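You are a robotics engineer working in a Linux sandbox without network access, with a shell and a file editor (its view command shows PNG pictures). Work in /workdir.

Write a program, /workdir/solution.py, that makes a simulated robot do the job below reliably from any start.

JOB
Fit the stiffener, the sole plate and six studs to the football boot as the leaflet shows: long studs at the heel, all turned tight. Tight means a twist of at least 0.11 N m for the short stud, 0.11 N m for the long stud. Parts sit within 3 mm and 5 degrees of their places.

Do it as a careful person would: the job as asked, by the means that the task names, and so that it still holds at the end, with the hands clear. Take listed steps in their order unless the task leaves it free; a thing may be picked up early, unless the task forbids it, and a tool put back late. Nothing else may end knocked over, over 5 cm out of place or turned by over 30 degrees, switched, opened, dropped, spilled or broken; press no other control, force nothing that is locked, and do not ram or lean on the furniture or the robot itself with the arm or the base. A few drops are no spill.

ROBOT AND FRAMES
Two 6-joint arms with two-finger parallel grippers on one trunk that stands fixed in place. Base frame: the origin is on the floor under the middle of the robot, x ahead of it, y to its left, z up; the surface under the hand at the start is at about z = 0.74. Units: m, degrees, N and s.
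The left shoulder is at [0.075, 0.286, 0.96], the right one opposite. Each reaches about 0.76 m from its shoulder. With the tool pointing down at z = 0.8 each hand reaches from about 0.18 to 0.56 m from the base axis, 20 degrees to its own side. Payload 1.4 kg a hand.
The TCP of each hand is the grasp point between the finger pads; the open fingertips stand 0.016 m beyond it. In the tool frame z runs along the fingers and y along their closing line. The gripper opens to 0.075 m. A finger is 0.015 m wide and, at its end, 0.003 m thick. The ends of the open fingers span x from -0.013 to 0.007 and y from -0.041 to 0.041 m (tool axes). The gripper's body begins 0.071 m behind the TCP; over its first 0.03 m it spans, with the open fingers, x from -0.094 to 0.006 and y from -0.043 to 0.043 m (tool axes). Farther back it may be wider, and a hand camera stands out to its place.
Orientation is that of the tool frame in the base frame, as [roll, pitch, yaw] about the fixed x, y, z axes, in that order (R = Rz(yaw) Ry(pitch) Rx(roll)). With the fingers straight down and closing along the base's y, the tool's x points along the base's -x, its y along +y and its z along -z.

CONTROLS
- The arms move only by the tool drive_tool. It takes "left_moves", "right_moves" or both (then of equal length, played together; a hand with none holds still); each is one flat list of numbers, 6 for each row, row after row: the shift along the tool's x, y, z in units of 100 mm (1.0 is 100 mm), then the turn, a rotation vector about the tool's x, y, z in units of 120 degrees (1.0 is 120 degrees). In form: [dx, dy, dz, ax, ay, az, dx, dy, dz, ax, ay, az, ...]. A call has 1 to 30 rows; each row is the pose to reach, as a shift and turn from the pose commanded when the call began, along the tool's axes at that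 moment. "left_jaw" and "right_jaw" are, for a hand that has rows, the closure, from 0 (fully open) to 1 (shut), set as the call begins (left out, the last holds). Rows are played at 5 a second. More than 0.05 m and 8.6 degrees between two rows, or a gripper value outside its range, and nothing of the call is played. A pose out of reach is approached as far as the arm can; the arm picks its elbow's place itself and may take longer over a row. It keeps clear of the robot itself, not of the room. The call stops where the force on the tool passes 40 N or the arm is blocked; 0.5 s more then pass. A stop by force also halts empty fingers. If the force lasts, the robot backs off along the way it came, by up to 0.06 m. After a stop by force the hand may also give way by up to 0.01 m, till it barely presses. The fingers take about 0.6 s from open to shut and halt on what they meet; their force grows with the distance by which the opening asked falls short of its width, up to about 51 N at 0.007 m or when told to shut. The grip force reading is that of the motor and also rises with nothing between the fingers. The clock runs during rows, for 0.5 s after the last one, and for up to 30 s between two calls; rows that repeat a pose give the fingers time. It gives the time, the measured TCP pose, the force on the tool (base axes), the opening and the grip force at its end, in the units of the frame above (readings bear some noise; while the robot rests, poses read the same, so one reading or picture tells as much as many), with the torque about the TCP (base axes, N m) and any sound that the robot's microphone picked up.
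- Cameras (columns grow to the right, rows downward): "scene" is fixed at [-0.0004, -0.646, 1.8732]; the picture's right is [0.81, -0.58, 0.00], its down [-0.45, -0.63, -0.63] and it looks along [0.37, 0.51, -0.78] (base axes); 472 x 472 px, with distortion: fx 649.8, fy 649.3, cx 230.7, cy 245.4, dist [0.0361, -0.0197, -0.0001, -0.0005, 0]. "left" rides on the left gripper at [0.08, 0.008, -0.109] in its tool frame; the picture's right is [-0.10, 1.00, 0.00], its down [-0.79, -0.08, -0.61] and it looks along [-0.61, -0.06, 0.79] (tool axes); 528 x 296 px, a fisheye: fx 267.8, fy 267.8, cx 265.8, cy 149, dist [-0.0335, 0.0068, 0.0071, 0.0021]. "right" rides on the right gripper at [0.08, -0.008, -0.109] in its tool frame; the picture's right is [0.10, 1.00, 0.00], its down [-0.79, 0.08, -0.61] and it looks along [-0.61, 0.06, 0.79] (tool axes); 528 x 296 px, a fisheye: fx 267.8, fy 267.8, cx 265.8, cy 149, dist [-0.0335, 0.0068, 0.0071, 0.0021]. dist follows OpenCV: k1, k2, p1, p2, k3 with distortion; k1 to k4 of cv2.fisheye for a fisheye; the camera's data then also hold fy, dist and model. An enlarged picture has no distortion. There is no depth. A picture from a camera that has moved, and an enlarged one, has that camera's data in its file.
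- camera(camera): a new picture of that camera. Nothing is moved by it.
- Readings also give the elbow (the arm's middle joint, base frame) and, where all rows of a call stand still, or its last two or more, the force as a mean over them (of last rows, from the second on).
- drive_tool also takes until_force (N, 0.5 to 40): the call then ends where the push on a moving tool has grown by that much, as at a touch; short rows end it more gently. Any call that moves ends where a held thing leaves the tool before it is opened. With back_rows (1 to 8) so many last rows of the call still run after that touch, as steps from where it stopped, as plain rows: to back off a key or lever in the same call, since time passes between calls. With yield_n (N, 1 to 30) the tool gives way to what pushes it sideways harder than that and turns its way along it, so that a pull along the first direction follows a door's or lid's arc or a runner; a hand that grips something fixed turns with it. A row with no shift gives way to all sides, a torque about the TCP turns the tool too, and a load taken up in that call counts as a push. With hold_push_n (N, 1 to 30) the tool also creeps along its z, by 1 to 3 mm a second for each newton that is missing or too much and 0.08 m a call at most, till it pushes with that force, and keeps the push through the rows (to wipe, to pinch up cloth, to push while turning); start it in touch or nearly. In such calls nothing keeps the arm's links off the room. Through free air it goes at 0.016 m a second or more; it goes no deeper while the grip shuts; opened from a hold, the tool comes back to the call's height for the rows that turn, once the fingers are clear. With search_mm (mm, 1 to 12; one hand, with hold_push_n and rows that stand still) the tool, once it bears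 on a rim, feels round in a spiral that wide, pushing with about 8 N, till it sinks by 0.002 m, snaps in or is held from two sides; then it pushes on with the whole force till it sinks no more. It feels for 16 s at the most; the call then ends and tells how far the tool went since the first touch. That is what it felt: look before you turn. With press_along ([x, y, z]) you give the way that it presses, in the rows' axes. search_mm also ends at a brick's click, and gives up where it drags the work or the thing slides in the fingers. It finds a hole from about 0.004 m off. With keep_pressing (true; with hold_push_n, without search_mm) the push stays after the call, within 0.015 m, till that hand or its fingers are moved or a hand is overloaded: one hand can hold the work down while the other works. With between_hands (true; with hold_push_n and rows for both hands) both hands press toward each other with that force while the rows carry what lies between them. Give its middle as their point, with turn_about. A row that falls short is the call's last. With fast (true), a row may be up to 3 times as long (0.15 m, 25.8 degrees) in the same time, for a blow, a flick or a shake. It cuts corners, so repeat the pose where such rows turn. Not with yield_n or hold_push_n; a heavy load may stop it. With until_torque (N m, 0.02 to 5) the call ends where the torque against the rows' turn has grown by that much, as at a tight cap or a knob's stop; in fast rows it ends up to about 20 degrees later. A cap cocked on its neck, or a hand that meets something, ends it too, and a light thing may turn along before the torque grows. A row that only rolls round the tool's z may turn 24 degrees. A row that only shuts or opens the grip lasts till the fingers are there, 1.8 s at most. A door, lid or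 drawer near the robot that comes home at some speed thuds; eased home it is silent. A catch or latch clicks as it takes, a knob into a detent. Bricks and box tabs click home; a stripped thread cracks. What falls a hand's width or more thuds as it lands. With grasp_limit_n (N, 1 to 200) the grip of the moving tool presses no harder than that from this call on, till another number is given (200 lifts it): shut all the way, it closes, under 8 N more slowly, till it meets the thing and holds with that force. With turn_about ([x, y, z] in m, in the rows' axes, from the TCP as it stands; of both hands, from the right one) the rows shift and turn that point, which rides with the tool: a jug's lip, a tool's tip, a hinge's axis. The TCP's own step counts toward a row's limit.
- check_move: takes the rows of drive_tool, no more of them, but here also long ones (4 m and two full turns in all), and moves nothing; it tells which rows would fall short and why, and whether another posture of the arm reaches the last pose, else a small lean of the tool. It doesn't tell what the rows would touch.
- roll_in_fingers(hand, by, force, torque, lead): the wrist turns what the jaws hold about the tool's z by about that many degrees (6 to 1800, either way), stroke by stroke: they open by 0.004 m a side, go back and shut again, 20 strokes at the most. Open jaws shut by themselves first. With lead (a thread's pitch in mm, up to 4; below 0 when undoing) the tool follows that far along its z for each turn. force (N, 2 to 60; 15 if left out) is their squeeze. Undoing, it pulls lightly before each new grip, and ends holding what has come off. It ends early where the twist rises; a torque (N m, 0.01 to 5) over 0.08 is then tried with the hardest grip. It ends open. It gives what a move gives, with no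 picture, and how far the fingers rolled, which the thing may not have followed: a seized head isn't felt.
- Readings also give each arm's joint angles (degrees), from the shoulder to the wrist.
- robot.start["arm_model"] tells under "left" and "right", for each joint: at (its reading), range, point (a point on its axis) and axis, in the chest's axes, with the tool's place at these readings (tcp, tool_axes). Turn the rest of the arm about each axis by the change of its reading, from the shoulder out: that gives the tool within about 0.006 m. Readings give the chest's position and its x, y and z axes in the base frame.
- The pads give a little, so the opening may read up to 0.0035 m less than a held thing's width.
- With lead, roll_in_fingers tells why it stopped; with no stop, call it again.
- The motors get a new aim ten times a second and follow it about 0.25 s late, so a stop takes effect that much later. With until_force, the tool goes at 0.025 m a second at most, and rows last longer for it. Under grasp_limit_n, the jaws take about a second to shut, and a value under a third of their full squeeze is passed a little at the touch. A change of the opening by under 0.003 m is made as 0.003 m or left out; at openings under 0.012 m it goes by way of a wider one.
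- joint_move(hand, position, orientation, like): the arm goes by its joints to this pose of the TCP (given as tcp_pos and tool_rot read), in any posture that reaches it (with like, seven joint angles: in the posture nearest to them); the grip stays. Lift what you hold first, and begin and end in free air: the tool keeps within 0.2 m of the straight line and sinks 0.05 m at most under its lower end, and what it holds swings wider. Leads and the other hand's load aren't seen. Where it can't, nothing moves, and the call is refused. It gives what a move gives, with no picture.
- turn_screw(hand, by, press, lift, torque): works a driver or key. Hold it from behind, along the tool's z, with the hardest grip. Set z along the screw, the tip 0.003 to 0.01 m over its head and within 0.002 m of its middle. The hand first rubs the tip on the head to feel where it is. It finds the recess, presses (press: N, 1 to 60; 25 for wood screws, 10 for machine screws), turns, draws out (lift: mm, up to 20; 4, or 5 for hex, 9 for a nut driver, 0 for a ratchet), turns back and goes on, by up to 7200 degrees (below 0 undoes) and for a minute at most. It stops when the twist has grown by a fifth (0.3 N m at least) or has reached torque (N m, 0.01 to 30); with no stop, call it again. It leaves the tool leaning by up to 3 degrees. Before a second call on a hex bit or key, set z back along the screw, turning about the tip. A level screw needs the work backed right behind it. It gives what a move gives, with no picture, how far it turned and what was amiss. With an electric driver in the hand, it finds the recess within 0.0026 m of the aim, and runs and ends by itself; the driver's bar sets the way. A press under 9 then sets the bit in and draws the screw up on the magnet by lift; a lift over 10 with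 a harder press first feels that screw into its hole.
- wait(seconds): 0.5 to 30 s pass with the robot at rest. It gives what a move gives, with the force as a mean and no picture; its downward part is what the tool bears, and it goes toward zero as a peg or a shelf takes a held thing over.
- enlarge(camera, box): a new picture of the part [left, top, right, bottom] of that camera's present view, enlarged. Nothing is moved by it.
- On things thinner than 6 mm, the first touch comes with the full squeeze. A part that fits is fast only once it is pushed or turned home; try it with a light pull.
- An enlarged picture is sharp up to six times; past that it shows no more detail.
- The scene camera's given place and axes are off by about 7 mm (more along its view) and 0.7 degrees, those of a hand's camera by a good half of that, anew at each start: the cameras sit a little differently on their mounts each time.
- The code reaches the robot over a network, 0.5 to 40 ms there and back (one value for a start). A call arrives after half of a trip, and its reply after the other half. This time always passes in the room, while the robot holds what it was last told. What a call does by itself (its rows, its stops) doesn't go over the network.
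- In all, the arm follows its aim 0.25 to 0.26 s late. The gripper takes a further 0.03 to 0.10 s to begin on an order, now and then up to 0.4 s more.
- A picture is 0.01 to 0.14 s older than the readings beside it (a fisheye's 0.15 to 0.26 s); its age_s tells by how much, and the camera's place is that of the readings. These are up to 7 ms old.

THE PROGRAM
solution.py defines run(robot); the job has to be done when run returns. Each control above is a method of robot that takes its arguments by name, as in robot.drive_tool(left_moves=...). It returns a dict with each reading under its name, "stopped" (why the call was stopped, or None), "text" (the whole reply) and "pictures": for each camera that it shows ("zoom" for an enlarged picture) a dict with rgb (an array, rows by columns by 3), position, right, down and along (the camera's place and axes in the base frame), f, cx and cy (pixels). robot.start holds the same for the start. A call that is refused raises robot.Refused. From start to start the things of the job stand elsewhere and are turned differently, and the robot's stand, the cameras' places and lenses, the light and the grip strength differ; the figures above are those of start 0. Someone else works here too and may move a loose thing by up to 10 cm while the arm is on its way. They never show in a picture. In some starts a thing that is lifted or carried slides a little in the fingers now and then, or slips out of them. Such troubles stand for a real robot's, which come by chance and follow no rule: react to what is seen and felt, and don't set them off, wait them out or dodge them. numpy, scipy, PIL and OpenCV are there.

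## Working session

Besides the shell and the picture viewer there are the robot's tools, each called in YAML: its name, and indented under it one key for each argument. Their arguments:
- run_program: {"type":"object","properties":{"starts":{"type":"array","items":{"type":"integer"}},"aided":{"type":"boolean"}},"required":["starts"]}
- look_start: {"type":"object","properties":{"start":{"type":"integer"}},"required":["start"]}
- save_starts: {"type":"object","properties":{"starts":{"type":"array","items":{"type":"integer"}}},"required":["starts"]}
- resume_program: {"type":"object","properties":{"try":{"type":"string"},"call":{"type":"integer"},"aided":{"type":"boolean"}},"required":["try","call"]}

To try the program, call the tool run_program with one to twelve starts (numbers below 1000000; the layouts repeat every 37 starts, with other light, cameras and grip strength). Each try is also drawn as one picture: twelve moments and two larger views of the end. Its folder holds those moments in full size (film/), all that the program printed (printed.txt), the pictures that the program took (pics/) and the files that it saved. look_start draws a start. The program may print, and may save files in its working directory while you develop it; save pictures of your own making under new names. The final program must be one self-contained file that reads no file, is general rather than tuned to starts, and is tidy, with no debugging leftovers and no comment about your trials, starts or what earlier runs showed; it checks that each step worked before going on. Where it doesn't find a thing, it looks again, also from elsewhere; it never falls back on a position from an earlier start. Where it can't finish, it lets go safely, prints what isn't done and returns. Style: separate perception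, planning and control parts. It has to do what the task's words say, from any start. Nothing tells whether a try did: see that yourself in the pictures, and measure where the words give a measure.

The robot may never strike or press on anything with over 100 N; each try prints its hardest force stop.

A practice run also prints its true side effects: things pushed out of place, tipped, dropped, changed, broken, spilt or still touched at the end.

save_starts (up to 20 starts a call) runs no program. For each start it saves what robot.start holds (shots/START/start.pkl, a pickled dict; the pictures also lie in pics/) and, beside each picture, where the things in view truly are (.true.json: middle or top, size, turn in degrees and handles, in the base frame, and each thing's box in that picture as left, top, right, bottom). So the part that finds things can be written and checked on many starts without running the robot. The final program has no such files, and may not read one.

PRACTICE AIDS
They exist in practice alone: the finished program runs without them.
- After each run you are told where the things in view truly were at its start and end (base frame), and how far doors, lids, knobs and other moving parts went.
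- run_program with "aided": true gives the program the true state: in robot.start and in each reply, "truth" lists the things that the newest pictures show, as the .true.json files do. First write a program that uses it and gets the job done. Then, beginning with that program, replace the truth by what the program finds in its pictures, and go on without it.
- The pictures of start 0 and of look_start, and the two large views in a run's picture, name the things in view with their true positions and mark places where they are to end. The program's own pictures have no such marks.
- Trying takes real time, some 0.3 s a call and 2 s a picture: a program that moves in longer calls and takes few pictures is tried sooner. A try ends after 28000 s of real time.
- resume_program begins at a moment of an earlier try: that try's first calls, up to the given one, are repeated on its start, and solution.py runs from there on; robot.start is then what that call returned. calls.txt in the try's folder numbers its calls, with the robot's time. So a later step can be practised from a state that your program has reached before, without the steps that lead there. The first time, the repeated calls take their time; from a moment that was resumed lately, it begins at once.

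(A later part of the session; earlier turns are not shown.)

View /workdir/v/a.png

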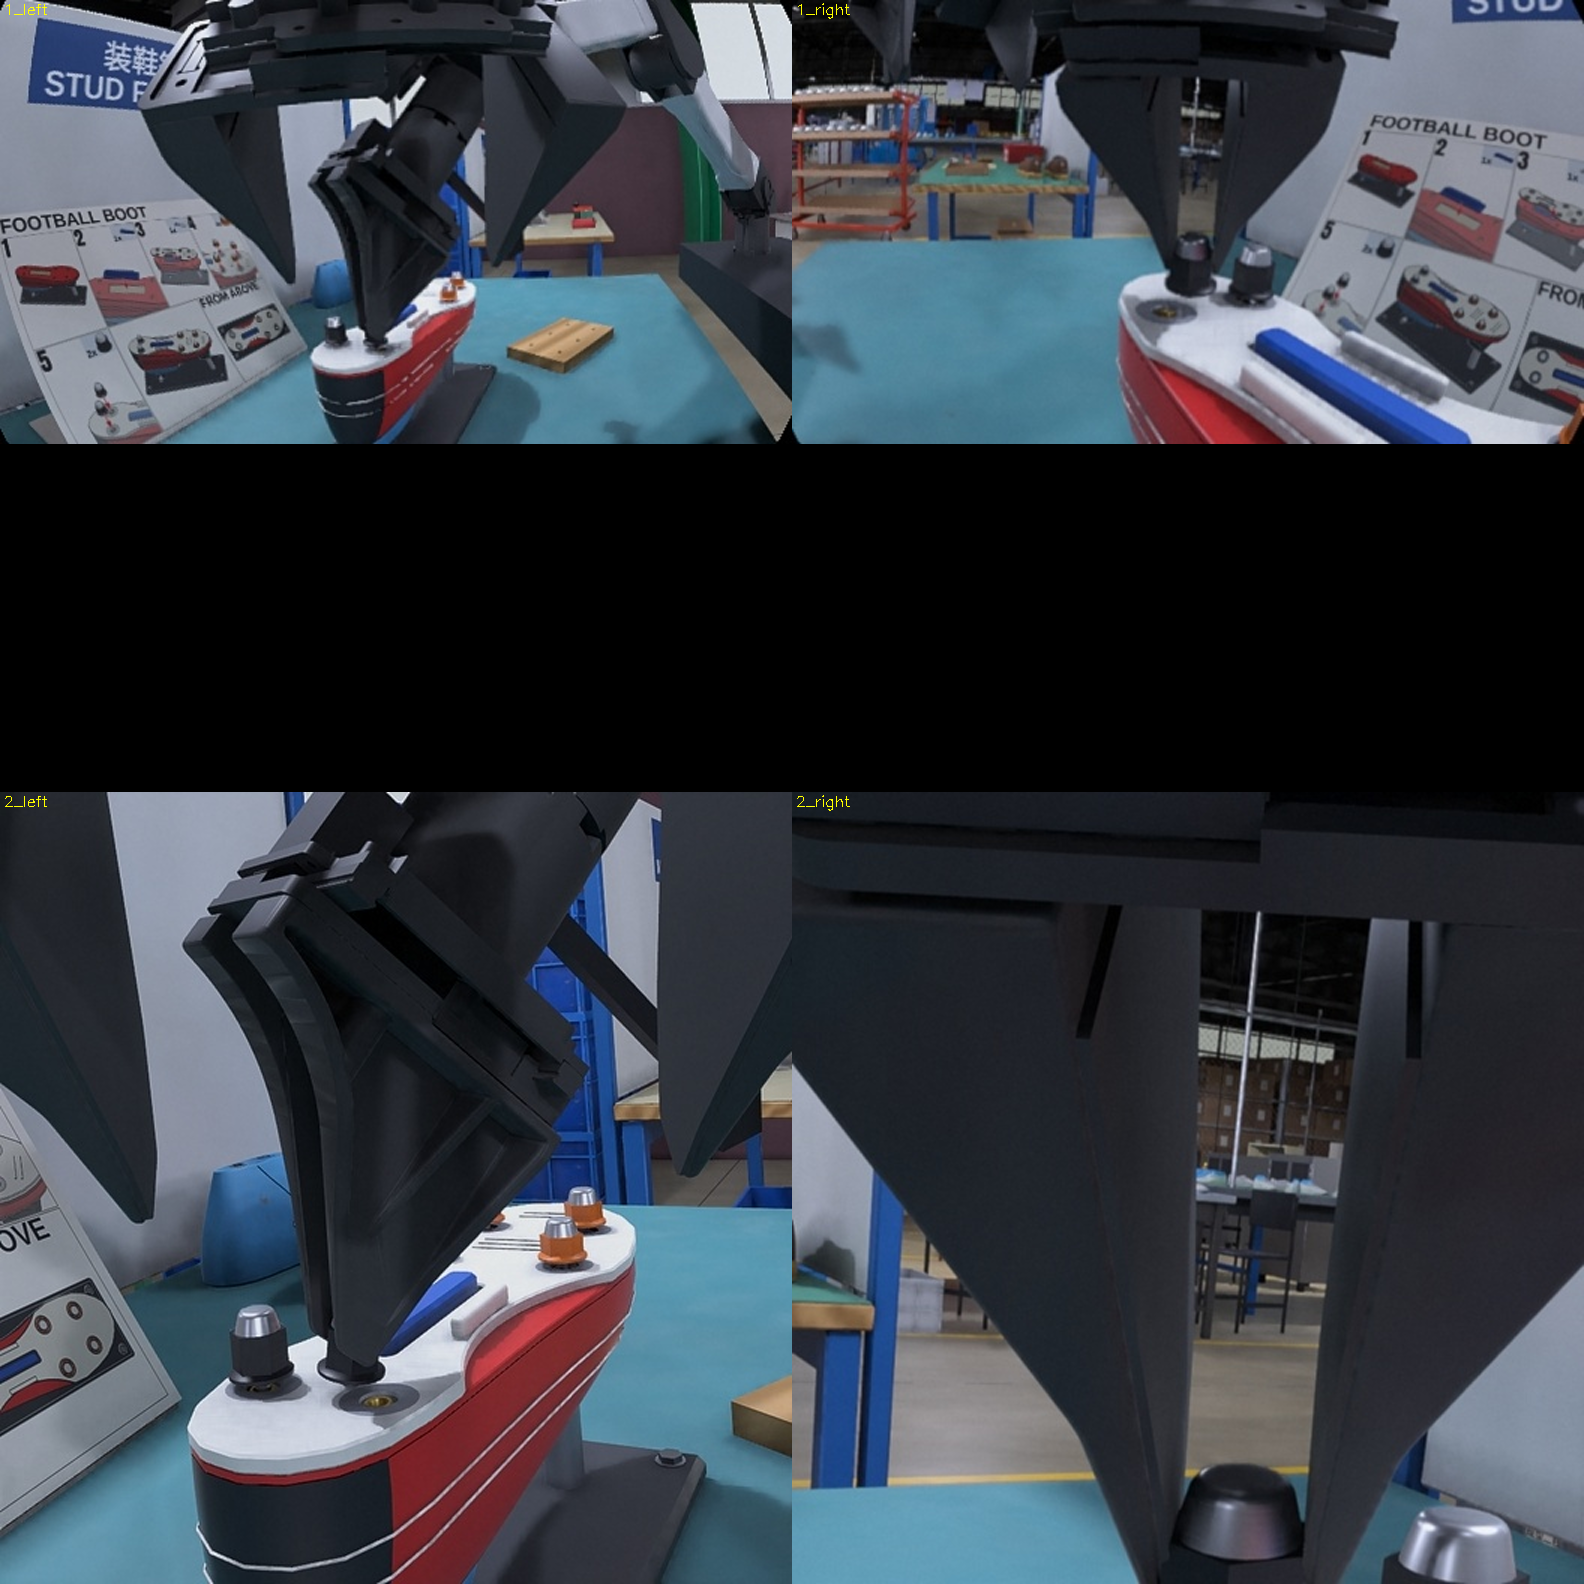

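```bash
cd /workdir && wc -l src/*.py dbg.py full.py short.py && cat build.sh dbg.py full.py short.py && cat src/a_geometry.py src/b_shapes.py
```

```text
  148 src/a_geometry.py
   80 src/b_shapes.py
  416 src/c_perception.py
  383 src/d_planning.py
  361 src/e_control.py
  471 src/f_job.py
   79 dbg.py
   10 full.py
   11 short.py
 1959 total
#!/bin/bash
# usage: [CK=runs/.../ck_x.pkl] build.sh [extra files]  -> solution.py
cat src/[a-z]_*.py "$@" > solution.py
if [ -n "$CK" ]; then echo "STATE = '$(base64 -w0 $CK)'" >> solution.py; fi
python -c "import ast;ast.parse(open('solution.py').read())"

import pickle, time, os, base64, io
np.set_printoptions(precision=2, suppress=True, linewidth=220)
_N = [0]
STATE = None
ROBOT = [None]
def show(arm, views, tag, *things):
    """things: (model, base pose)"""
    back = inverse(arm.camera)
    for view in views:
        im = view.rgb.astype(np.uint8).copy()
        for model, frame in things:
            for edge in visible_edges(model, back @ frame, arm.blockers()):
                for p in view.project(back @ frame, edge)[1]:
                    cv2.circle(im, tuple(int(round(v * 16)) for v in p), 12, (0, 255, 0), -1, cv2.LINE_AA, 4)
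        _N[0] += 1
        cv2.imwrite('o%03d_%s.jpg' % (_N[0], tag), im[::-1, ::-1, ::-1], [cv2.IMWRITE_JPEG_QUALITY, 92])
def fmt(T):
    return '%s yaw %.1f tilt %.1f' % (T[:3, 3] * 1e3, yaw_of(T), tilt_of(T))
class Counted:
    def __init__(self, robot):
        self.r, self.n, self.start, self.Refused, self.truth = robot, 0, robot.start, robot.Refused, {}
        ROBOT[0] = self; self.t = 0
    def __getattr__(self, name):
        f = getattr(self.r, name)
        def call(**k):
            r = f(**k); self.n += 1; self.t = r.get('t', self.t)
            if r.get('truth'): self.truth = r['truth']
            return r
        return call
class _P(pickle.Pickler):
    def persistent_id(self, o):
        if isinstance(o, Counted): return 'robot'
        if isinstance(o, type) and o.__name__ in globals() and globals()[o.__name__] is o and o.__module__ == __name__: return 'c:' + o.__name__
        if isinstance(o, np.ndarray) and o.size > 50000: return 'big'
def checkpoint(name, robot, state):
    b = io.BytesIO(); _P(b).dump((state, robot.n))
    open('ck_%s.pkl' % name, 'wb').write(b.getvalue()); print('CHECKPOINT', name, robot.n)
def restore(robot):
    class U(pickle.Unpickler):
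        def persistent_load(self, p):
            return robot if p == 'robot' else None if p == 'big' else globals()[p[2:]]
    state, robot.n = U(io.BytesIO(base64.b64decode(STATE))).load()
    return state
_play = Arm.play
def _logged(self, aims, gap=None, **options):
    q, aim = self.q.copy(), self.aim.copy()
    try:
        _play(self, aims, gap, **options)
    finally:
        with open('moves.pkl', 'ab') as f:
            pickle.dump(dict(side=self.side, q0=q, aim0=aim, aims=np.array(aims), q=self.q.copy(), gap=self.gap, t=self.reply['t'], force=self.reply[self.side + '_force'], moment=self.reply[self.side + '_moment'], joints=self.joints, options=options), f)
Arm.play = _logged
def truth(robot, word):
    t = robot.truth; t = t.get('things', t) if isinstance(t, dict) else t
    return [x for x in t if word in x['name']]
def log(*a):
    print('%5.0f %4d' % (ROBOT[0].t, ROBOT[0].n), *[round(x, 4) if isinstance(x, float) else x for x in a])
def dump(arm, views, tag, frame, **more):
    with open('notes.pkl', 'ab') as f:
        pickle.dump(dict(n=_N[0], tag=tag, side=arm.side, camera=arm.camera, tool=arm.tool, gap=arm.gap, frame=frame, boot=arm.boot if arm.calibration.first_boot is not None else None,
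                         views=[v.__dict__ | {'rgb': cv2.imencode('.jpg', v.rgb.astype(np.uint8), [cv2.IMWRITE_JPEG_QUALITY, 97, cv2.IMWRITE_JPEG_SAMPLING_FACTOR, cv2.IMWRITE_JPEG_SAMPLING_FACTOR_444])[1]} for v in views], **more), f)
def note(arm, views, tag, model, s):
    show(arm, views, tag.replace(' ', '_'), (model, s.pose))
    dump(arm, views, tag, s.pose)
    log('  o%03d' % _N[0], arm.side[0], tag, fmt(s.pose), '%.2f' % s.support, s.count)
def offset(a, b):
    t = to_twist(inverse(a) @ b)
    return '(%.1f %.1f %.1f | %.1f %.1f %.1f)' % (*(t[:3] * 1e3), *np.degrees(t[3:]))
def tr(word):
    return [(x['centre'], x['yaw'], x['tilt']) for x in truth(ROBOT[0], word)]
def state(arm, tag, place):
    r = arm.reply; s = arm.side
    log('   ', tag, 'c', (corner_of(arm.tool) - place) * 1e3, 'hd %.1f' % heading_of(arm.tool), 'lag', arm.aim - arm.q - arm.rest, 'gap', arm.gap, r[s + '_grip_force'], 'M', r[s + '_moment'], 'F', r[s + '_force'], [x for x in r['text'].split('\n') if 'sound' in x or 'hear' in x or 'crack' in x])
def snapshot(job):
    import traceback; print(''.join(traceback.format_exc().splitlines(True)[-9:-1]))
    _N[0] += 1; log('snapshot o%03d' % _N[0], job.left.gap, job.right.gap)
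    for c in ('scene', 'left', 'right'):
        cv2.imwrite('o%03d_trouble_%s.jpg' % (_N[0], c), job.robot.r.camera(camera=c)['pictures'][c]['rgb'][..., ::-1]); job.robot.n += 1

def run(robot):
    import sys, contextlib
    robot = Counted(robot)
    with open('log.txt', 'w', buffering=1) as f, contextlib.redirect_stdout(f):
        if STATE is None:
            Job(robot).carry_out()
        else:
            restore(robot).carry_out(FIRST)
    print(''.join(l for l in open('log.txt') if l.startswith(('Trouble', 'Not done', 'All parts')))[-700:])

Job.screw_home = lambda self, arm, hole: None
def run(robot):
    import sys, contextlib
    robot = Counted(robot)
    with open('log.txt', 'w', buffering=1) as f, contextlib.redirect_stdout(f):
        if STATE is None:
            Job(robot).carry_out()
        else:
            restore(robot).carry_out(FIRST)
    print(''.join(l for l in open('log.txt') if l.startswith(('Trouble', 'Not done', 'All parts')))[-700:])
"""Fits the stiffener, the sole plate and six studs to a football boot.

Parts: geometry, the shapes of the things, perception, planning, control, the job.
Lengths are in metres and angles in degrees unless a name says otherwise.
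"""
from collections import namedtuple
from functools import partial
from itertools import product

import cv2
import numpy as np
from scipy.ndimage import gaussian_filter1d
from scipy.optimize import least_squares
from scipy.spatial import ConvexHull
from scipy.spatial.transform import Rotation

# ====================================================================== geometry

MM = 1e-3
UP = np.array([0.0, 0.0, 1.0])


def rot_x(angle):
    c, s = np.cos(np.radians(angle)), np.sin(np.radians(angle))
    return np.array([[1, 0, 0], [0, c, -s], [0, s, c]])


def rot_y(angle):
    c, s = np.cos(np.radians(angle)), np.sin(np.radians(angle))
    return np.array([[c, 0, s], [0, 1, 0], [-s, 0, c]])


def rot_z(angle):
    c, s = np.cos(np.radians(angle)), np.sin(np.radians(angle))
    return np.array([[c, -s, 0], [s, c, 0], [0, 0, 1]])


def pose(rotation=np.eye(3), position=(0, 0, 0)):
    result = np.eye(4)
    result[:3, :3], result[:3, 3] = rotation, position
    return result


def shift(x=0.0, y=0.0, z=0.0):
    return pose(position=(x, y, z))


def level(position, yaw):
    return pose(rot_z(yaw), position)


def inverse(frame):
    return pose(frame[:3, :3].T, -frame[:3, :3].T @ frame[:3, 3])


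def carry(frame, points):
    return np.asarray(points) @ frame[:3, :3].T + frame[:3, 3]


def from_twist(twist):
    """A pose from a shift and a rotation vector in radians."""
    return pose(cv2.Rodrigues(np.array(twist[3:], float))[0], twist[:3])


def to_twist(frame):
    return np.r_[frame[:3, 3], Rotation.from_matrix(frame[:3, :3]).as_rotvec()]


def yaw_of(frame):
    return np.degrees(np.arctan2(frame[1, 0], frame[0, 0]))


def tilt_of(frame):
    return np.degrees(np.arccos(np.clip(frame[2, 2], -1, 1)))


def wrap(angle, period=360.0):
    return (angle + period / 2) % period - period / 2


def norm(vector):
    return float(np.linalg.norm(vector))


def ring(radius, z, count=24, centre=(0, 0), start=0.0):
    a = np.radians(start + np.arange(count) * 360 / count)
    return np.c_[centre[0] + radius * np.cos(a), centre[1] + radius * np.sin(a), np.full(count, z)]


def rounded_box(half_x, half_y, radius, z):
    a = np.radians([0, 30, 60, 90])
    corner = np.c_[half_x - radius + radius * np.cos(a), half_y - radius + radius * np.sin(a)]
    return at_height(np.vstack([corner, corner[::-1] * [-1, 1], -corner, corner[::-1] * [1, -1]]), z)


def at_height(points, z):
    return np.c_[np.asarray(points)[:, :2], np.full(len(points), z)]


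def along_contour(corners, step):
    """Evenly spaced points and tangents on a closed polygon."""
    sides = np.roll(corners, -1, 0) - corners
    lengths = np.linalg.norm(sides, axis=1)
    ends = np.cumsum(lengths)
    count = max(6, int(ends[-1] / step))
    way = (np.arange(count) + 0.5) * ends[-1] / count
    k = np.searchsorted(ends, way)
    tangents = sides[k] / lengths[k, None]
    return corners[k] + tangents * (way - ends[k] + lengths[k])[:, None], tangents


def faces_eye(points, tangents, eye):
    """Where the outer side of a counter-clockwise level contour is turned to the eye."""
    return tangents[:, 1] * (eye[0] - points[:, 0]) - tangents[:, 0] * (eye[1] - points[:, 1]) > 0


class Solid:
    """A convex body."""

    def __init__(self, corners, planes=None):
        self.corners = np.asarray(corners, float)
        self.planes = np.unique(ConvexHull(corners).equations.round(7), axis=0) if planes is None else planes

    def moved(self, frame):
        normals = self.planes[:, :3] @ frame[:3, :3].T
        return Solid(carry(frame, self.corners), np.c_[normals, self.planes[:, 3] - normals @ frame[:3, 3]])

    def meets_rays(self, eye, points, margin, reach=1.0):
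        """Which lines of sight to the points, drawn out by the factor reach, pass through the body."""
        height = self.planes[:, :3] @ eye + self.planes[:, 3] - margin
        slope = (points - eye) @ self.planes[:, :3].T
        crossing = -height / np.where(np.abs(slope) < 1e-12, 1e-12, slope)
        enter = np.where(slope < 0, crossing, 0).max(1, initial=0)
        return enter < np.where(slope >= 0, crossing, reach).min(1, initial=reach)

    def outline(self, eye, step, others=()):
        """Points and tangents of the silhouette, but for those in line with the other bodies."""
        ahead = self.corners.mean(0) - eye
        right = np.cross(ahead, [0.1, 0.2, 1.0])
        rays = self.corners - eye
        flat = np.c_[rays @ right, rays @ np.cross(right, ahead) / norm(ahead)] / (rays @ ahead)[:, None]
        order = cv2.convexHull((flat * 1e3).astype(np.float32), clockwise=False, returnPoints=False)[:, 0]
        points, tangents = along_contour(self.corners[order], step)
        free = np.ones(len(points), bool)
        for other in others:
            free &= ~other.meets_rays(eye, points, 0.3 * MM, reach=2.0)
        return points[free], tangents[free]

# ====================================================================== shapes
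# Boot and plate: x from heel to toe, z = 0 on the boot's sole and under the plate.
# Stud: z = 0 under its flange, x through a corner of its hexagon.

TABLE_Z = 0.74
SOLE_Z = TABLE_Z + 0.125
HOLES = np.array([[88, 27], [88, -20], [34, 28], [34, -28], [-100, -19], [-100, 19]]) * MM
HOLE_IS_HEEL = HOLES[:, 0] < 0
INSERT_TOP = 4.4 * MM
POCKET = np.array([-32, 0, -2]) * MM
PLATE_TOP = 5.1 * MM
BLOCK_TOP = 18 * MM
BLOCK_SEATS = np.array([[x, y] for x in (-50, 0, 50) for y in (-25, 25)]) * MM
THREAD_LENGTH, THREAD_PITCH = 5 * MM, 0.8 * MM
STUD_FLATS, RIB_WIDTH = 14 * MM, 11.4 * MM
LUG_LENGTH, LUG_THICKNESS, LUG_OFFSET = 40 * MM, 5 * MM, 21.5 * MM

_TOE = [(53, -48.5), (78, -44.5), (99, -38.6), (116, -29.3), (129.5, -17.2), (137.6, -5.5), (140.2, 7.7),
        (137.6, 21), (129.5, 31.2), (116, 41), (99, 47.6), (78, 50), (53, 50)]
_HEEL = [(-80, 35.8), (-98, 34.3), (-116, 30.8), (-129, 23.3), (-137.5, 12), (-140, 0), (-137.5, -12),
         (-129, -23.3), (-116, -30.8), (-98, -34.3), (-80, -35.8)]
_WAIST = [(31.5, 45.6), (19, 37.1), (6, 30.8), (-6, 26.7), (-19, 24.4), (-32, 23.6), (-45, 24.3), (-57, 26.5),
          (-69, 30.5)]
SOLE_OUTLINE = (np.array(_TOE + [(27, 44.6), (0, 36.6), (-27, 33.6), (-53, 35.2)] + _HEEL
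                         + [(-53, -37.8), (-27, -40), (0, -43), (27, -47)]) * [0.9954, 0.977] - [0.2, 0]) * MM
PLATE_OUTLINE = np.array(_TOE + _WAIST + _HEEL + [(x, -y) for x, y in _WAIST[:0:-1]] + [(33, -47.2)]) * MM
BOOT_BOXES = np.array([[(0, 0, -60), (142, 52, 62)], [(0, 0, -117), (160, 75, 8)], [(-85, -60, -95), (20, 45, 25)],
                       [(70, 290, 0), (190, 110, 150)]]) * MM


def stack(*layers):
    return Solid(np.vstack(layers) * MM)


INSERT = stack(ring(4.35, 0, 16), ring(4.35, 3.55, 16), ring(3.55, 4.36, 16))
PLATED_INSERT = stack(ring(4.35, 2.8, 16), ring(4.35, 3.55, 16), ring(3.55, 4.36, 16))
FLANGE = stack(rounded_box(45, 13, 4, 0.3), rounded_box(45, 13, 4, 1.4))
RIB = stack(rounded_box(36.9, 5.7, 3, 1.7), rounded_box(36.9, 5.7, 3, 10.7), rounded_box(35.4, 4.2, 1.5, 12.1))
LUGS = [stack(rounded_box(20, 2.5, 1, 4), rounded_box(20, 2.5, 1, 12)).moved(shift(POCKET[0], y))
        for y in (-LUG_OFFSET, LUG_OFFSET)]
BLOCK = stack(rounded_box(75, 50, 1, 0), rounded_box(75, 50, 1, 18))
STUD_FLANGE = stack(ring(9.49, 0.2), ring(9.49, 1.0))
STUD_THREAD = stack(ring(2.5, 0, 12), ring(2.5, -5, 12))
STUD_HEXAGON = {heel: stack(ring(8.05, 1.2, 6), ring(8.05, top, 6)) for heel, top in ((False, 8.85), (True, 12.9))}
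STUD_TIP = {heel: stack(ring(6.7, foot), ring(4.9, foot + 5.5), ring(4.1, foot + 6.2))
            for heel, foot in ((False, 8.85), (True, 12.9))}

FINGER_CORNER = np.array([6, 0, 16]) * MM
FINGER = [stack([(6, 0, 16), (-5.5, 0, 16), (6, 3, 16), (-5.5, 3, 16)],
                [(6, 0, -11), (-30, 0, -11), (6, 7.8, -11), (-30, 7.8, -11)]),
          stack([(6, 0, -11), (-30, 0, -11), (6, 7.8, -11), (-30, 7.8, -11)],
                [(6, 0, -75), (-94, 0, -75), (6, 24, -75), (-94, 24, -75)])]
PALM = stack([(x, y, z) for x in (-100, 8) for y in (-65, 65) for z in (-110, -68)])


def hand_balls(gap):
    """Balls (x, y, z, radius) in the tool frame that cover the hand and its camera."""
    half = gap / MM / 2
    fingers = [(x, side * (half + y), z, radius) for side in (-1, 1) for x, y, z, radius in (
        (2, 1.5, 12, 4), (-4, 4, -5, 9), (-22, 4, -8, 8), (-6, 9, -35, 12), (-42, 9, -35, 12), (-10, 14, -65, 16),
        (-76, 14, -65, 16))]
    palm = [(x, y, -88, 21) for x in (-80, -46, -12) for y in (-45, 0, 45)]
    rest = [(80, 0, -109, 16), (55, 0, -110, 10), (30, 0, -110, 10), (-44, 0, -130, 42), (-44, 0, -170, 42)]
    return np.array(fingers + palm + rest) * MM


def stud_seat(hole):
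    return shift(*HOLES[hole], PLATE_TOP)


def stud_solids(heel):
    return [STUD_FLANGE, STUD_HEXAGON[heel], STUD_TIP[heel]]


def gripper_solids(gap):
    """The fingers and the palm in the tool frame."""
    mirrors = [pose(np.diag([1.0, side, 1.0]), (0, side * gap / 2, 0)) for side in (-1, 1)]
    return [part.moved(mirror) for part in FINGER for mirror in mirrors] + [PALM]
```

```bash
cd /workdir && cat src/c_perception.py
```

```text
# ====================================================================== perception
# A model is a function of the eye's place (in the thing's frame) that lists the thing's edges.
# The shade of an edge is higher on its inner side, to the left of its tangents.

Edge = namedtuple("Edge", "points tangents shade weight")
Sighting = namedtuple("Sighting", "pose information support count")


def _log(rgb, channel):
    return 60 * np.log(rgb[..., channel] + 20)


def shade_green(rgb):
    return _log(rgb, 1)


def shade_white(rgb):
    return _log(rgb, 0)


def shade_dark(rgb):
    return -0.75 * (_log(rgb, 0) + _log(rgb, 1))


def shade_red(rgb):
    return _log(rgb, 0) - _log(rgb, 1)


def shade_orange(rgb):
    return 1.5 * (_log(rgb, 0) - _log(rgb, 1))


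def shade_brass(rgb):
    return 2 * (_log(rgb, 1) - _log(rgb, 2))


def shade_blue(rgb):
    return 1.5 * (_log(rgb, 2) - _log(rgb, 1)) + 0.5 * (rgb[..., 2] - rgb[..., 1])


def shade_steel(rgb):
    return _log(rgb, 2)


def shade_wood(rgb):
    return _log(rgb, 0) - _log(rgb, 2)


def _above(value, threshold, width):
    return np.clip((value - threshold) / width + 0.5, 0, 1)


def is_red(rgb):
    return _above(shade_red(rgb), 30, 12) * _above(shade_wood(rgb), 25, 12)


def is_blue(rgb):
    return _above(_log(rgb, 2) - _log(rgb, 1), 21, 8) * _above(-shade_wood(rgb), 35, 16) * _above(rgb[..., 2], 70, 30)


def is_white(rgb):
    return _above(shade_red(rgb), -11, 8) * _above(-shade_wood(rgb), -12, 6) * _above(rgb[..., 1], 135, 50)


def is_wood(rgb):
    return _above(shade_wood(rgb), 7, 8) * _above(-shade_red(rgb), -34, 10) * _above(rgb[..., 0], 100, 40)


def joined(parts, shade, weight):
    return Edge(np.vstack([p[0] for p in parts]), np.vstack([p[1] for p in parts]), shade, weight)


def only(contour, keep):
    return contour[0][keep], contour[1][keep]


def boot_model(eye, pocket=True):
    rim = along_contour(at_height(SOLE_OUTLINE, 0), 6 * MM)
    inserts = [INSERT.moved(shift(*hole)).outline(eye, 2 * MM) for hole in HOLES]
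    edges = [Edge(*only(rim, ~faces_eye(*rim, eye)), shade_red, 0.3), joined(inserts, shade_brass, 0.6)]
    if pocket:
        floor = along_contour(rounded_box(45.2, 12.95, 0.1, 0) * MM + POCKET, 3 * MM)
        lip = along_contour(rounded_box(46.1, 14.15, 0.1, 2) * MM + POCKET, 3 * MM)

        def inside(points, z, half):
            spot = points + (eye - points) * ((z - points[:, 2]) / (eye[2] - points[:, 2]))[:, None]
            return (np.abs(spot - POCKET)[:, :2] < np.array(half) * MM).all(1)

        edges.append(joined([only(floor, inside(floor[0], 0, (46.1, 14.15))),
                             only(lip, inside(lip[0], POCKET[2], (45.2, 12.95)))], shade_green, 1.0))
    return edges


def stiffener_model(eye):
    return [joined([FLANGE.outline(eye, 2 * MM, [RIB]), RIB.outline(eye, 2 * MM, [FLANGE])], shade_blue, 1.0)]


def stiffened_boot_model(eye):
    return unhidden(boot_model(eye, pocket=False), eye, [RIB.moved(shift(*POCKET))])


def plate_model(eye):
    rim = along_contour(at_height(PLATE_OUTLINE, 4.6 * MM), 5 * MM)
    rim = only(rim, ~faces_eye(*rim, eye))
    slot = along_contour(rounded_box(37.6, 6.95, 2, 4.6) * MM + [POCKET[0], 0, 0], 4 * MM)
    slot = only(slot, faces_eye(*slot, eye))
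    washers = [along_contour(ring(11 * MM, PLATE_TOP, 72, hole), 3 * MM) for hole in HOLES]
    edges = [Edge(*rim, shade_white, 0.3), Edge(*slot, shade_dark, 0.1), joined(washers, shade_dark, 1.0)]
    return unhidden(edges, eye, LUGS)


def block_model(eye):
    return [Edge(*BLOCK.outline(eye, 4 * MM), shade_wood, 1.0)]


def stud_model(heel, hexagon=True, thread=False):
    flange, prism, tip = stud_solids(heel)
    shade = shade_dark if heel else shade_orange

    def model(eye):
        foot = tip.outline(eye, 1.2 * MM)
        near = (foot[0][:, 2] < tip.corners[:, 2].min() + 0.1 * MM)
        edges = [Edge(*flange.outline(eye, 1.2 * MM, [prism, tip] + [STUD_THREAD] * thread), shade, 1.0),
                 Edge(*only(foot, near), shade_steel, 0.4)]
        if hexagon:
            edges.append(Edge(*prism.outline(eye, 1.0 * MM, [flange, tip]), shade, 1.0))
        return edges

    return model


def finger_model(gap):
    lines = [((4.5, 0.1, 15.86), (-4, 0.1, 15.86), 8), ((-7, 0.1, 14.18), (-19.5, 0.1, 0.18), 8),
             ((5.5, 6.66, -5), (5.5, 3.46, 13), 10), ((5.9, 2.1, 15.5), (5.9, 1.4, 15.5), 4)]
    parts = []
    for side in (-1, 1):
        for start, end, count in lines:
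            points = np.linspace(start, end, count) * MM + [0, gap / 2, 0]
            tangent = np.subtract(end, start) / norm(np.subtract(end, start))
            parts.append((points * [1, side, 1], np.tile(tangent * [side, 1, side], (count, 1))))
    return lambda eye: [joined(parts, shade_dark, 1.0)]


def placed(model, frame):
    """The model as a part, at that frame, of a larger thing."""
    back = inverse(frame)
    return lambda eye: [Edge(carry(frame, e.points), e.tangents @ frame[:3, :3].T, e.shade, e.weight)
                        for e in model(carry(back, eye))]


def together(*models):
    return lambda eye: [edge for model in models for edge in model(eye)]


def unhidden(edges, eye, solids):
    result = []
    for edge in edges:
        seen = np.ones(len(edge.points), bool)
        for solid in solids:
            seen &= ~solid.meets_rays(eye, edge.points, 0.5 * MM, reach=0.995)
        if seen.any():
            result.append(Edge(edge.points[seen], edge.tangents[seen], edge.shade, edge.weight))
    return result


def studs_at(frames):
    """The bodies of studs, given as pairs of a frame and whether the stud is a long one."""
    return [solid.moved(frame) for frame, heel in frames for solid in stud_solids(heel)]


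def stocked_block_model(stock):
    """The block with its studs; stock tells for each filled seat whether the stud is a long one."""
    studs = [(shift(*BLOCK_SEATS[seat], BLOCK_TOP), heel) for seat, heel in stock.items()]
    bodies = [studs_at([stud]) for stud in studs]
    models = [placed(stud_model(heel, hexagon=False), frame) for frame, heel in studs] + [block_model]
    return lambda eye: [edge for k, model in enumerate(models)
                        for edge in unhidden(model(eye), eye, sum(bodies[:k] + bodies[k + 1:], []))]


# A thing is found by its colour within its outline, at that height over its frame, but for the marks.
Thing = namedtuple("Thing", "name model colour outline marks level height period")
_POCKET_MARK = rounded_box(45, 13, 1, 0) * MM + POCKET
BOOT = Thing("boot", boot_model, is_red, at_height(SOLE_OUTLINE, 0), [_POCKET_MARK], SOLE_Z, 0.0, 360)
STIFFENER = Thing("stiffener", stiffener_model, is_blue, rounded_box(45, 14, 4, 5) * MM, [], TABLE_Z, 5 * MM, 180)
PLATE = Thing("sole plate", plate_model, is_white, at_height(PLATE_OUTLINE, PLATE_TOP),
              [ring(9 * MM, 0, 12, hole) for hole in HOLES] + [rounded_box(36, 6, 1, 0) * MM + POCKET],
              TABLE_Z, PLATE_TOP, 360)
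STUD_BLOCK = Thing("stud block", block_model, is_wood, rounded_box(75, 50, 1, 18) * MM, [], TABLE_Z, BLOCK_TOP, 180)


class View:
    """A picture with its lens."""

    def __init__(self, picture):
        self.rgb = picture["rgb"].astype(np.float32)
        self.focal = np.array([picture["f"], picture.get("fy", picture["f"])])
        self.centre = np.array([picture["cx"], picture["cy"]]) - 0.5
        self.fisheye = picture["dist"] if picture.get("model") == "fisheye" else None
        self.size = np.array(self.rgb.shape[1::-1])

    def pixels(self, points):
        """Where points of the camera's frame lie in the picture."""
        if self.fisheye is None:
            return points[..., :2] / np.maximum(points[..., 2:], 1e-3) * self.focal + self.centre
        off = np.linalg.norm(points[..., :2], axis=-1, keepdims=True) + 1e-12
        angle = np.arctan2(off, points[..., 2:])
        bent = angle * np.polyval(np.r_[self.fisheye[::-1], 1], np.minimum(angle, 1.3) ** 2)
        return points[..., :2] / off * bent * self.focal + self.centre

    def pixels_per_mm(self, points):
        depth = points[:, 2] if self.fisheye is None else np.linalg.norm(points, axis=1)
        return self.focal[0] * MM / np.maximum(depth, 0.05)

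    def shows(self, pixels):
        return ((pixels > 2) & (pixels < self.size - 3)).all(-1)

    def project(self, frame, edge):
        """An edge's points in view, their pixels, outward normals and scale."""
        points = carry(frame, edge.points)
        pixels = self.pixels(points)
        ahead = self.pixels(carry(frame, edge.points + edge.tangents * 1e-4)) - pixels
        normals = ahead[:, ::-1] * [-1, 1] / (np.linalg.norm(ahead, axis=1, keepdims=True) + 1e-12)
        seen = self.shows(pixels) & (points[:, 2] > 0.02)
        return edge.points[seen], pixels[seen], normals[seen], self.pixels_per_mm(points[seen])


def sample(image, pixels):
    pixels = pixels.astype(np.float32)
    return cv2.remap(image, pixels[..., 0], pixels[..., 1], cv2.INTER_LINEAR, borderMode=cv2.BORDER_REPLICATE)


def nearest_steps(view, shade, pixels, normals, reach):
    """Seeks along each normal, up to reach pixels, the place where the shade falls."""
    way = np.arange(-int(reach.max() + 5), int(reach.max() + 5) + 0.1, 0.5)
    line = pixels[:, None] + normals[:, None] * way[:, None]
    beside = normals[:, None, ::-1] * [1, -1]
    profile = shade(sum(sample(view.rgb, line + k * beside) for k in (-1, 0, 1)) / 3)
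    fall = -2 * gaussian_filter1d(profile, 2, order=1, axis=1, mode="nearest")
    peak = np.zeros(fall.shape, bool)
    peak[:, 1:-1] = (fall[:, 1:-1] >= fall[:, :-2]) & (fall[:, 1:-1] > fall[:, 2:])
    merit = np.where(peak & (np.abs(way) <= reach[:, None]), fall * np.exp(-0.5 * (way / reach[:, None]) ** 2), 0)
    best, rows = np.clip(merit.argmax(1), 1, len(way) - 2), np.arange(len(pixels))
    before, at, after = fall[rows, best - 1], fall[rows, best], fall[rows, best + 1]
    offset = way[best] + 0.25 * (before - after) / np.minimum(before - 2 * at + after, -1e-6)
    return pixels + normals * offset[:, None], (merit[rows, best] > 0) & (at > 2.0)


def visible_edges(model, frame, blockers):
    back = inverse(frame)
    return unhidden(model(back[:3, 3]), back[:3, 3], [solid.moved(back) for solid in blockers])


def slide(views, frame, model, blockers, reach_mm, turn=0.0):
    """Shifts the thing in its own plane, and turns it, to where its edges meet the picture's."""
    edges = visible_edges(model, frame, blockers)
    if not edges:
        return frame
    step = max(0.6, reach_mm / 9)
    ticks = np.arange(-round(reach_mm / step), round(reach_mm / step) + 1) * step * MM
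    grid = np.array([(x, y, 0) for x in ticks for y in ticks])
    arm = max(np.linalg.norm(edge.points[:, :2], axis=1).max() for edge in edges)
    count = int(np.ceil(np.radians(turn) * arm / (1.5 * step * MM)))
    yaws = np.linspace(-turn, turn, 2 * count + 1) if count else [0.0]
    score = np.zeros((len(yaws), len(grid)))
    for view in views:
        blur = max(1.0, 0.6 * step * view.pixels_per_mm(frame[None, :3, 3])[0])
        slopes = {}
        for edge in edges:
            if edge.shade not in slopes:
                smooth = cv2.GaussianBlur(edge.shade(view.rgb), (0, 0), blur)
                slopes[edge.shade] = np.dstack(np.gradient(smooth * blur)[::-1])
            for k, yaw in enumerate(yaws):
                points, _, normals, _ = view.project(frame @ pose(rot_z(yaw)), edge)
                if len(points):
                    pixels = view.pixels(carry(frame, grid[:, None] + points @ rot_z(yaw).T))
                    fall = -(sample(slopes[edge.shade], pixels) * normals).sum(-1)
                    score[k] += np.sqrt(edge.weight) * (np.clip(fall, -2, 8) * view.shows(pixels)).sum(1)
    k, j = np.unravel_index(score.argmax(), score.shape)
    return frame @ level(grid[j], yaws[k])


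def slide_across(views, frame, model, blockers, reach_mm):
    """Shifts the thing across the line of sight to where its edges meet the picture's."""
    ahead = frame[:3, 3] / norm(frame[:3, 3])
    right = np.cross([0, 1, 0], ahead) / norm(np.cross([0, 1, 0], ahead))
    facing = pose(np.array([right, np.cross(ahead, right), ahead]).T, frame[:3, 3])
    within = inverse(facing) @ frame
    return slide(views, facing, placed(model, within), blockers, reach_mm) @ within


def align(views, frame, model, blockers, spread, reaches=(3, 2, 1.3, 0.8, 0.6)):
    """Fits the thing's pose in the camera's frame; spread says how far (mm, degrees) it may be from frame."""
    prior = np.diag(1 / np.r_[np.array(spread[:3]) * MM, np.radians(spread[3:])] ** 2)
    guess = inverse(frame)
    for reach in reaches:
        matches, sought = [], 0
        for edge in visible_edges(model, frame, blockers):
            for view in views:
                points, pixels, normals, scale = view.project(frame, edge)
                sought += len(points)
                if len(points):
                    found, good = nearest_steps(view, edge.shade, pixels, normals, np.clip(reach * scale, 1.5, 60))
                    weights = edge.weight * np.minimum(1, scale[good] / 3) ** 2
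                    matches.append((view, points[good], found[good], normals[good] / scale[good, None], weights))
        if sum(len(match[1]) for match in matches) < 6:
            return Sighting(frame, prior, 0.0, 0)

        def misfit(trial):
            return np.concatenate([((view.pixels(carry(trial, points)) - found) * normals).sum(1)
                                   for view, points, found, normals, _ in matches])

        weights = np.concatenate([match[4] for match in matches]) / max(0.25, 0.4 * reach) ** 2
        for _ in range(3):
            errors = misfit(frame)
            slope = np.array([misfit(frame @ from_twist(d)) - errors for d in np.eye(6) * 1e-6]).T / 1e-6
            robust = weights / (1 + (errors / max(0.2, 0.4 * reach)) ** 2) ** 2
            information = slope.T @ (slope * robust[:, None])
            pull = slope.T @ (robust * errors) + prior @ to_twist(guess @ frame)
            frame = frame @ from_twist(-np.linalg.solve(information + prior, pull))
    close = int((np.abs(misfit(frame)) < 0.4).sum())
    return Sighting(frame, information + prior, close / sought, close)


def hexagon_turn(views, frame, heel, blockers):
    """The turn about its axis at which a stud's hexagon fits the pictures best."""
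    flange, prism, tip = stud_solids(heel)
    shade = shade_dark if heel else shade_orange
    angles = np.arange(0, 60, 2.5)
    score = np.zeros(len(angles))
    for view in views:
        blur = max(1.0, 0.2 * view.pixels_per_mm(frame[None, :3, 3])[0])
        slopes = np.dstack(np.gradient(cv2.GaussianBlur(shade(view.rgb), (0, 0), blur) * blur)[::-1])
        for k, angle in enumerate(angles):
            turned = frame @ pose(rot_z(angle))
            model = lambda eye: [Edge(*prism.outline(eye, 0.4 * MM, [flange, tip]), shade, 1.0)]
            for edge in visible_edges(model, turned, blockers):
                _, pixels, normals, _ = view.project(turned, edge)
                if len(pixels):
                    score[k] += np.clip(-(sample(slopes, pixels[None])[0] * normals).sum(1), 0, 10).sum()
    return angles[score.argmax()]


def stock_in(view, frame):
    """Which seats of the block hold a stud, and whether it is a long, dark one."""
    eye, stock = inverse(frame)[:3, 3], {}
    for seat, place in enumerate(at_height(BLOCK_SEATS, BLOCK_TOP)):
        toward = np.degrees(np.arctan2(*(eye - place)[1::-1]))
        stud, wood = (np.median(sample(view.rgb, view.pixels(carry(frame, place + np.array(
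            [rot_z(toward + turn) @ [radius, 0, z] for turn in range(-40, 41, 10)]) * MM))[None])[0], 0)
            for radius, z in ((7.5, 3.5), (15, 0)))
        if shade_wood(stud) - shade_wood(wood) > 28:
            stock[seat] = False
        elif shade_white(stud) - shade_white(wood) < -45:
            stock[seat] = True
    return stock


def stencil(thing, yaw, cell):
    """Weights that are positive on the thing and negative round it and on its marks."""
    half = int((np.linalg.norm(thing.outline[:, :2], axis=1).max() + 16 * MM) / cell)

    def filled(polygons):
        image = np.zeros((2 * half + 1, 2 * half + 1), np.uint8)
        for polygon in polygons:
            corners = ((polygon @ rot_z(yaw).T)[:, 1::-1] / cell + half) * 16
            cv2.fillPoly(image, [corners.round().astype(np.int32)], 1, shift=4)
        return image

    body, marks = filled([thing.outline]), filled(thing.marks)
    round_it = cv2.dilate(body, np.ones((3, 3), np.uint8), iterations=int(14 * MM / cell)) - body
    share = 0.4 * bool(thing.marks)
    inside = body & ~marks
    return (inside / inside.sum() - (1 - share) * round_it / round_it.sum()
            - share * marks / max(1, marks.sum())).astype(np.float32)


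def likely_poses(view, camera, blockers, thing, centre, half, count=3, cell=3 * MM):
    """The best matches of the thing's colour and outline in a square of the plane in which it lies."""
    ticks = np.arange(-half, half, cell)
    grid = np.stack(np.meshgrid(centre[0] + ticks, centre[1] + ticks, [thing.level + thing.height], indexing="ij"), -1)
    points = carry(inverse(camera), grid[:, :, 0])
    pixels = view.pixels(points)
    seen = view.shows(pixels) & (points[..., 2] > 0.03)
    for solid in blockers:
        seen[seen] &= ~solid.meets_rays(np.zeros(3), points[seen], 2 * MM)
    mask = np.where(seen, thing.colour(sample(view.rgb, pixels)), 0.25).astype(np.float32)
    yaws = np.arange(0, thing.period, 5.0)
    scores = np.array([cv2.filter2D(mask - 0.25, -1, stencil(thing, yaw, cell), borderType=cv2.BORDER_CONSTANT)
                       for yaw in yaws])
    found = []
    for _ in range(count):
        k, i, j = np.unravel_index(scores.argmax(), scores.shape)
        if scores[k, i, j] < 0.3:
            break
        found.append((float(scores[k, i, j]), level([*grid[i, j, 0, :2], thing.level], yaws[k])))
        near = int(40 * MM / cell)
        scores[np.abs(wrap(yaws - yaws[k], thing.period)) <= 90, max(0, i - near):i + near, max(0, j - near):j + near] = 0
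    return found


def relative(part, base, eye, depth_error):
    """The part's sighting in the frame of the base's, both seen from the eye, with the doubts of both."""
    back = inverse(part.pose) @ base.pose
    turn, lever = back[:3, :3], np.cross(np.eye(3), back[:3, 3])
    transfer = np.block([[turn, lever @ turn], [np.zeros((3, 3)), turn]])
    ray = np.r_[carry(inverse(part.pose), eye) * depth_error, 0, 0, 0]
    spread = (np.linalg.inv(part.information) + transfer @ np.linalg.inv(base.information) @ transfer.T
              + np.outer(ray, ray) + np.diag(np.r_[[0.1 * MM] * 3, np.radians([0.1] * 3)] ** 2))
    return part._replace(pose=inverse(back), information=np.linalg.inv(spread))


def fused(sightings):
    """One pose from sightings of the same thing in the same frame."""
    first = sightings[0].pose
    pull = sum(s.information @ to_twist(inverse(first) @ s.pose) for s in sightings)
    return first @ from_twist(np.linalg.solve(sum(s.information for s in sightings) + np.eye(6), pull))
```

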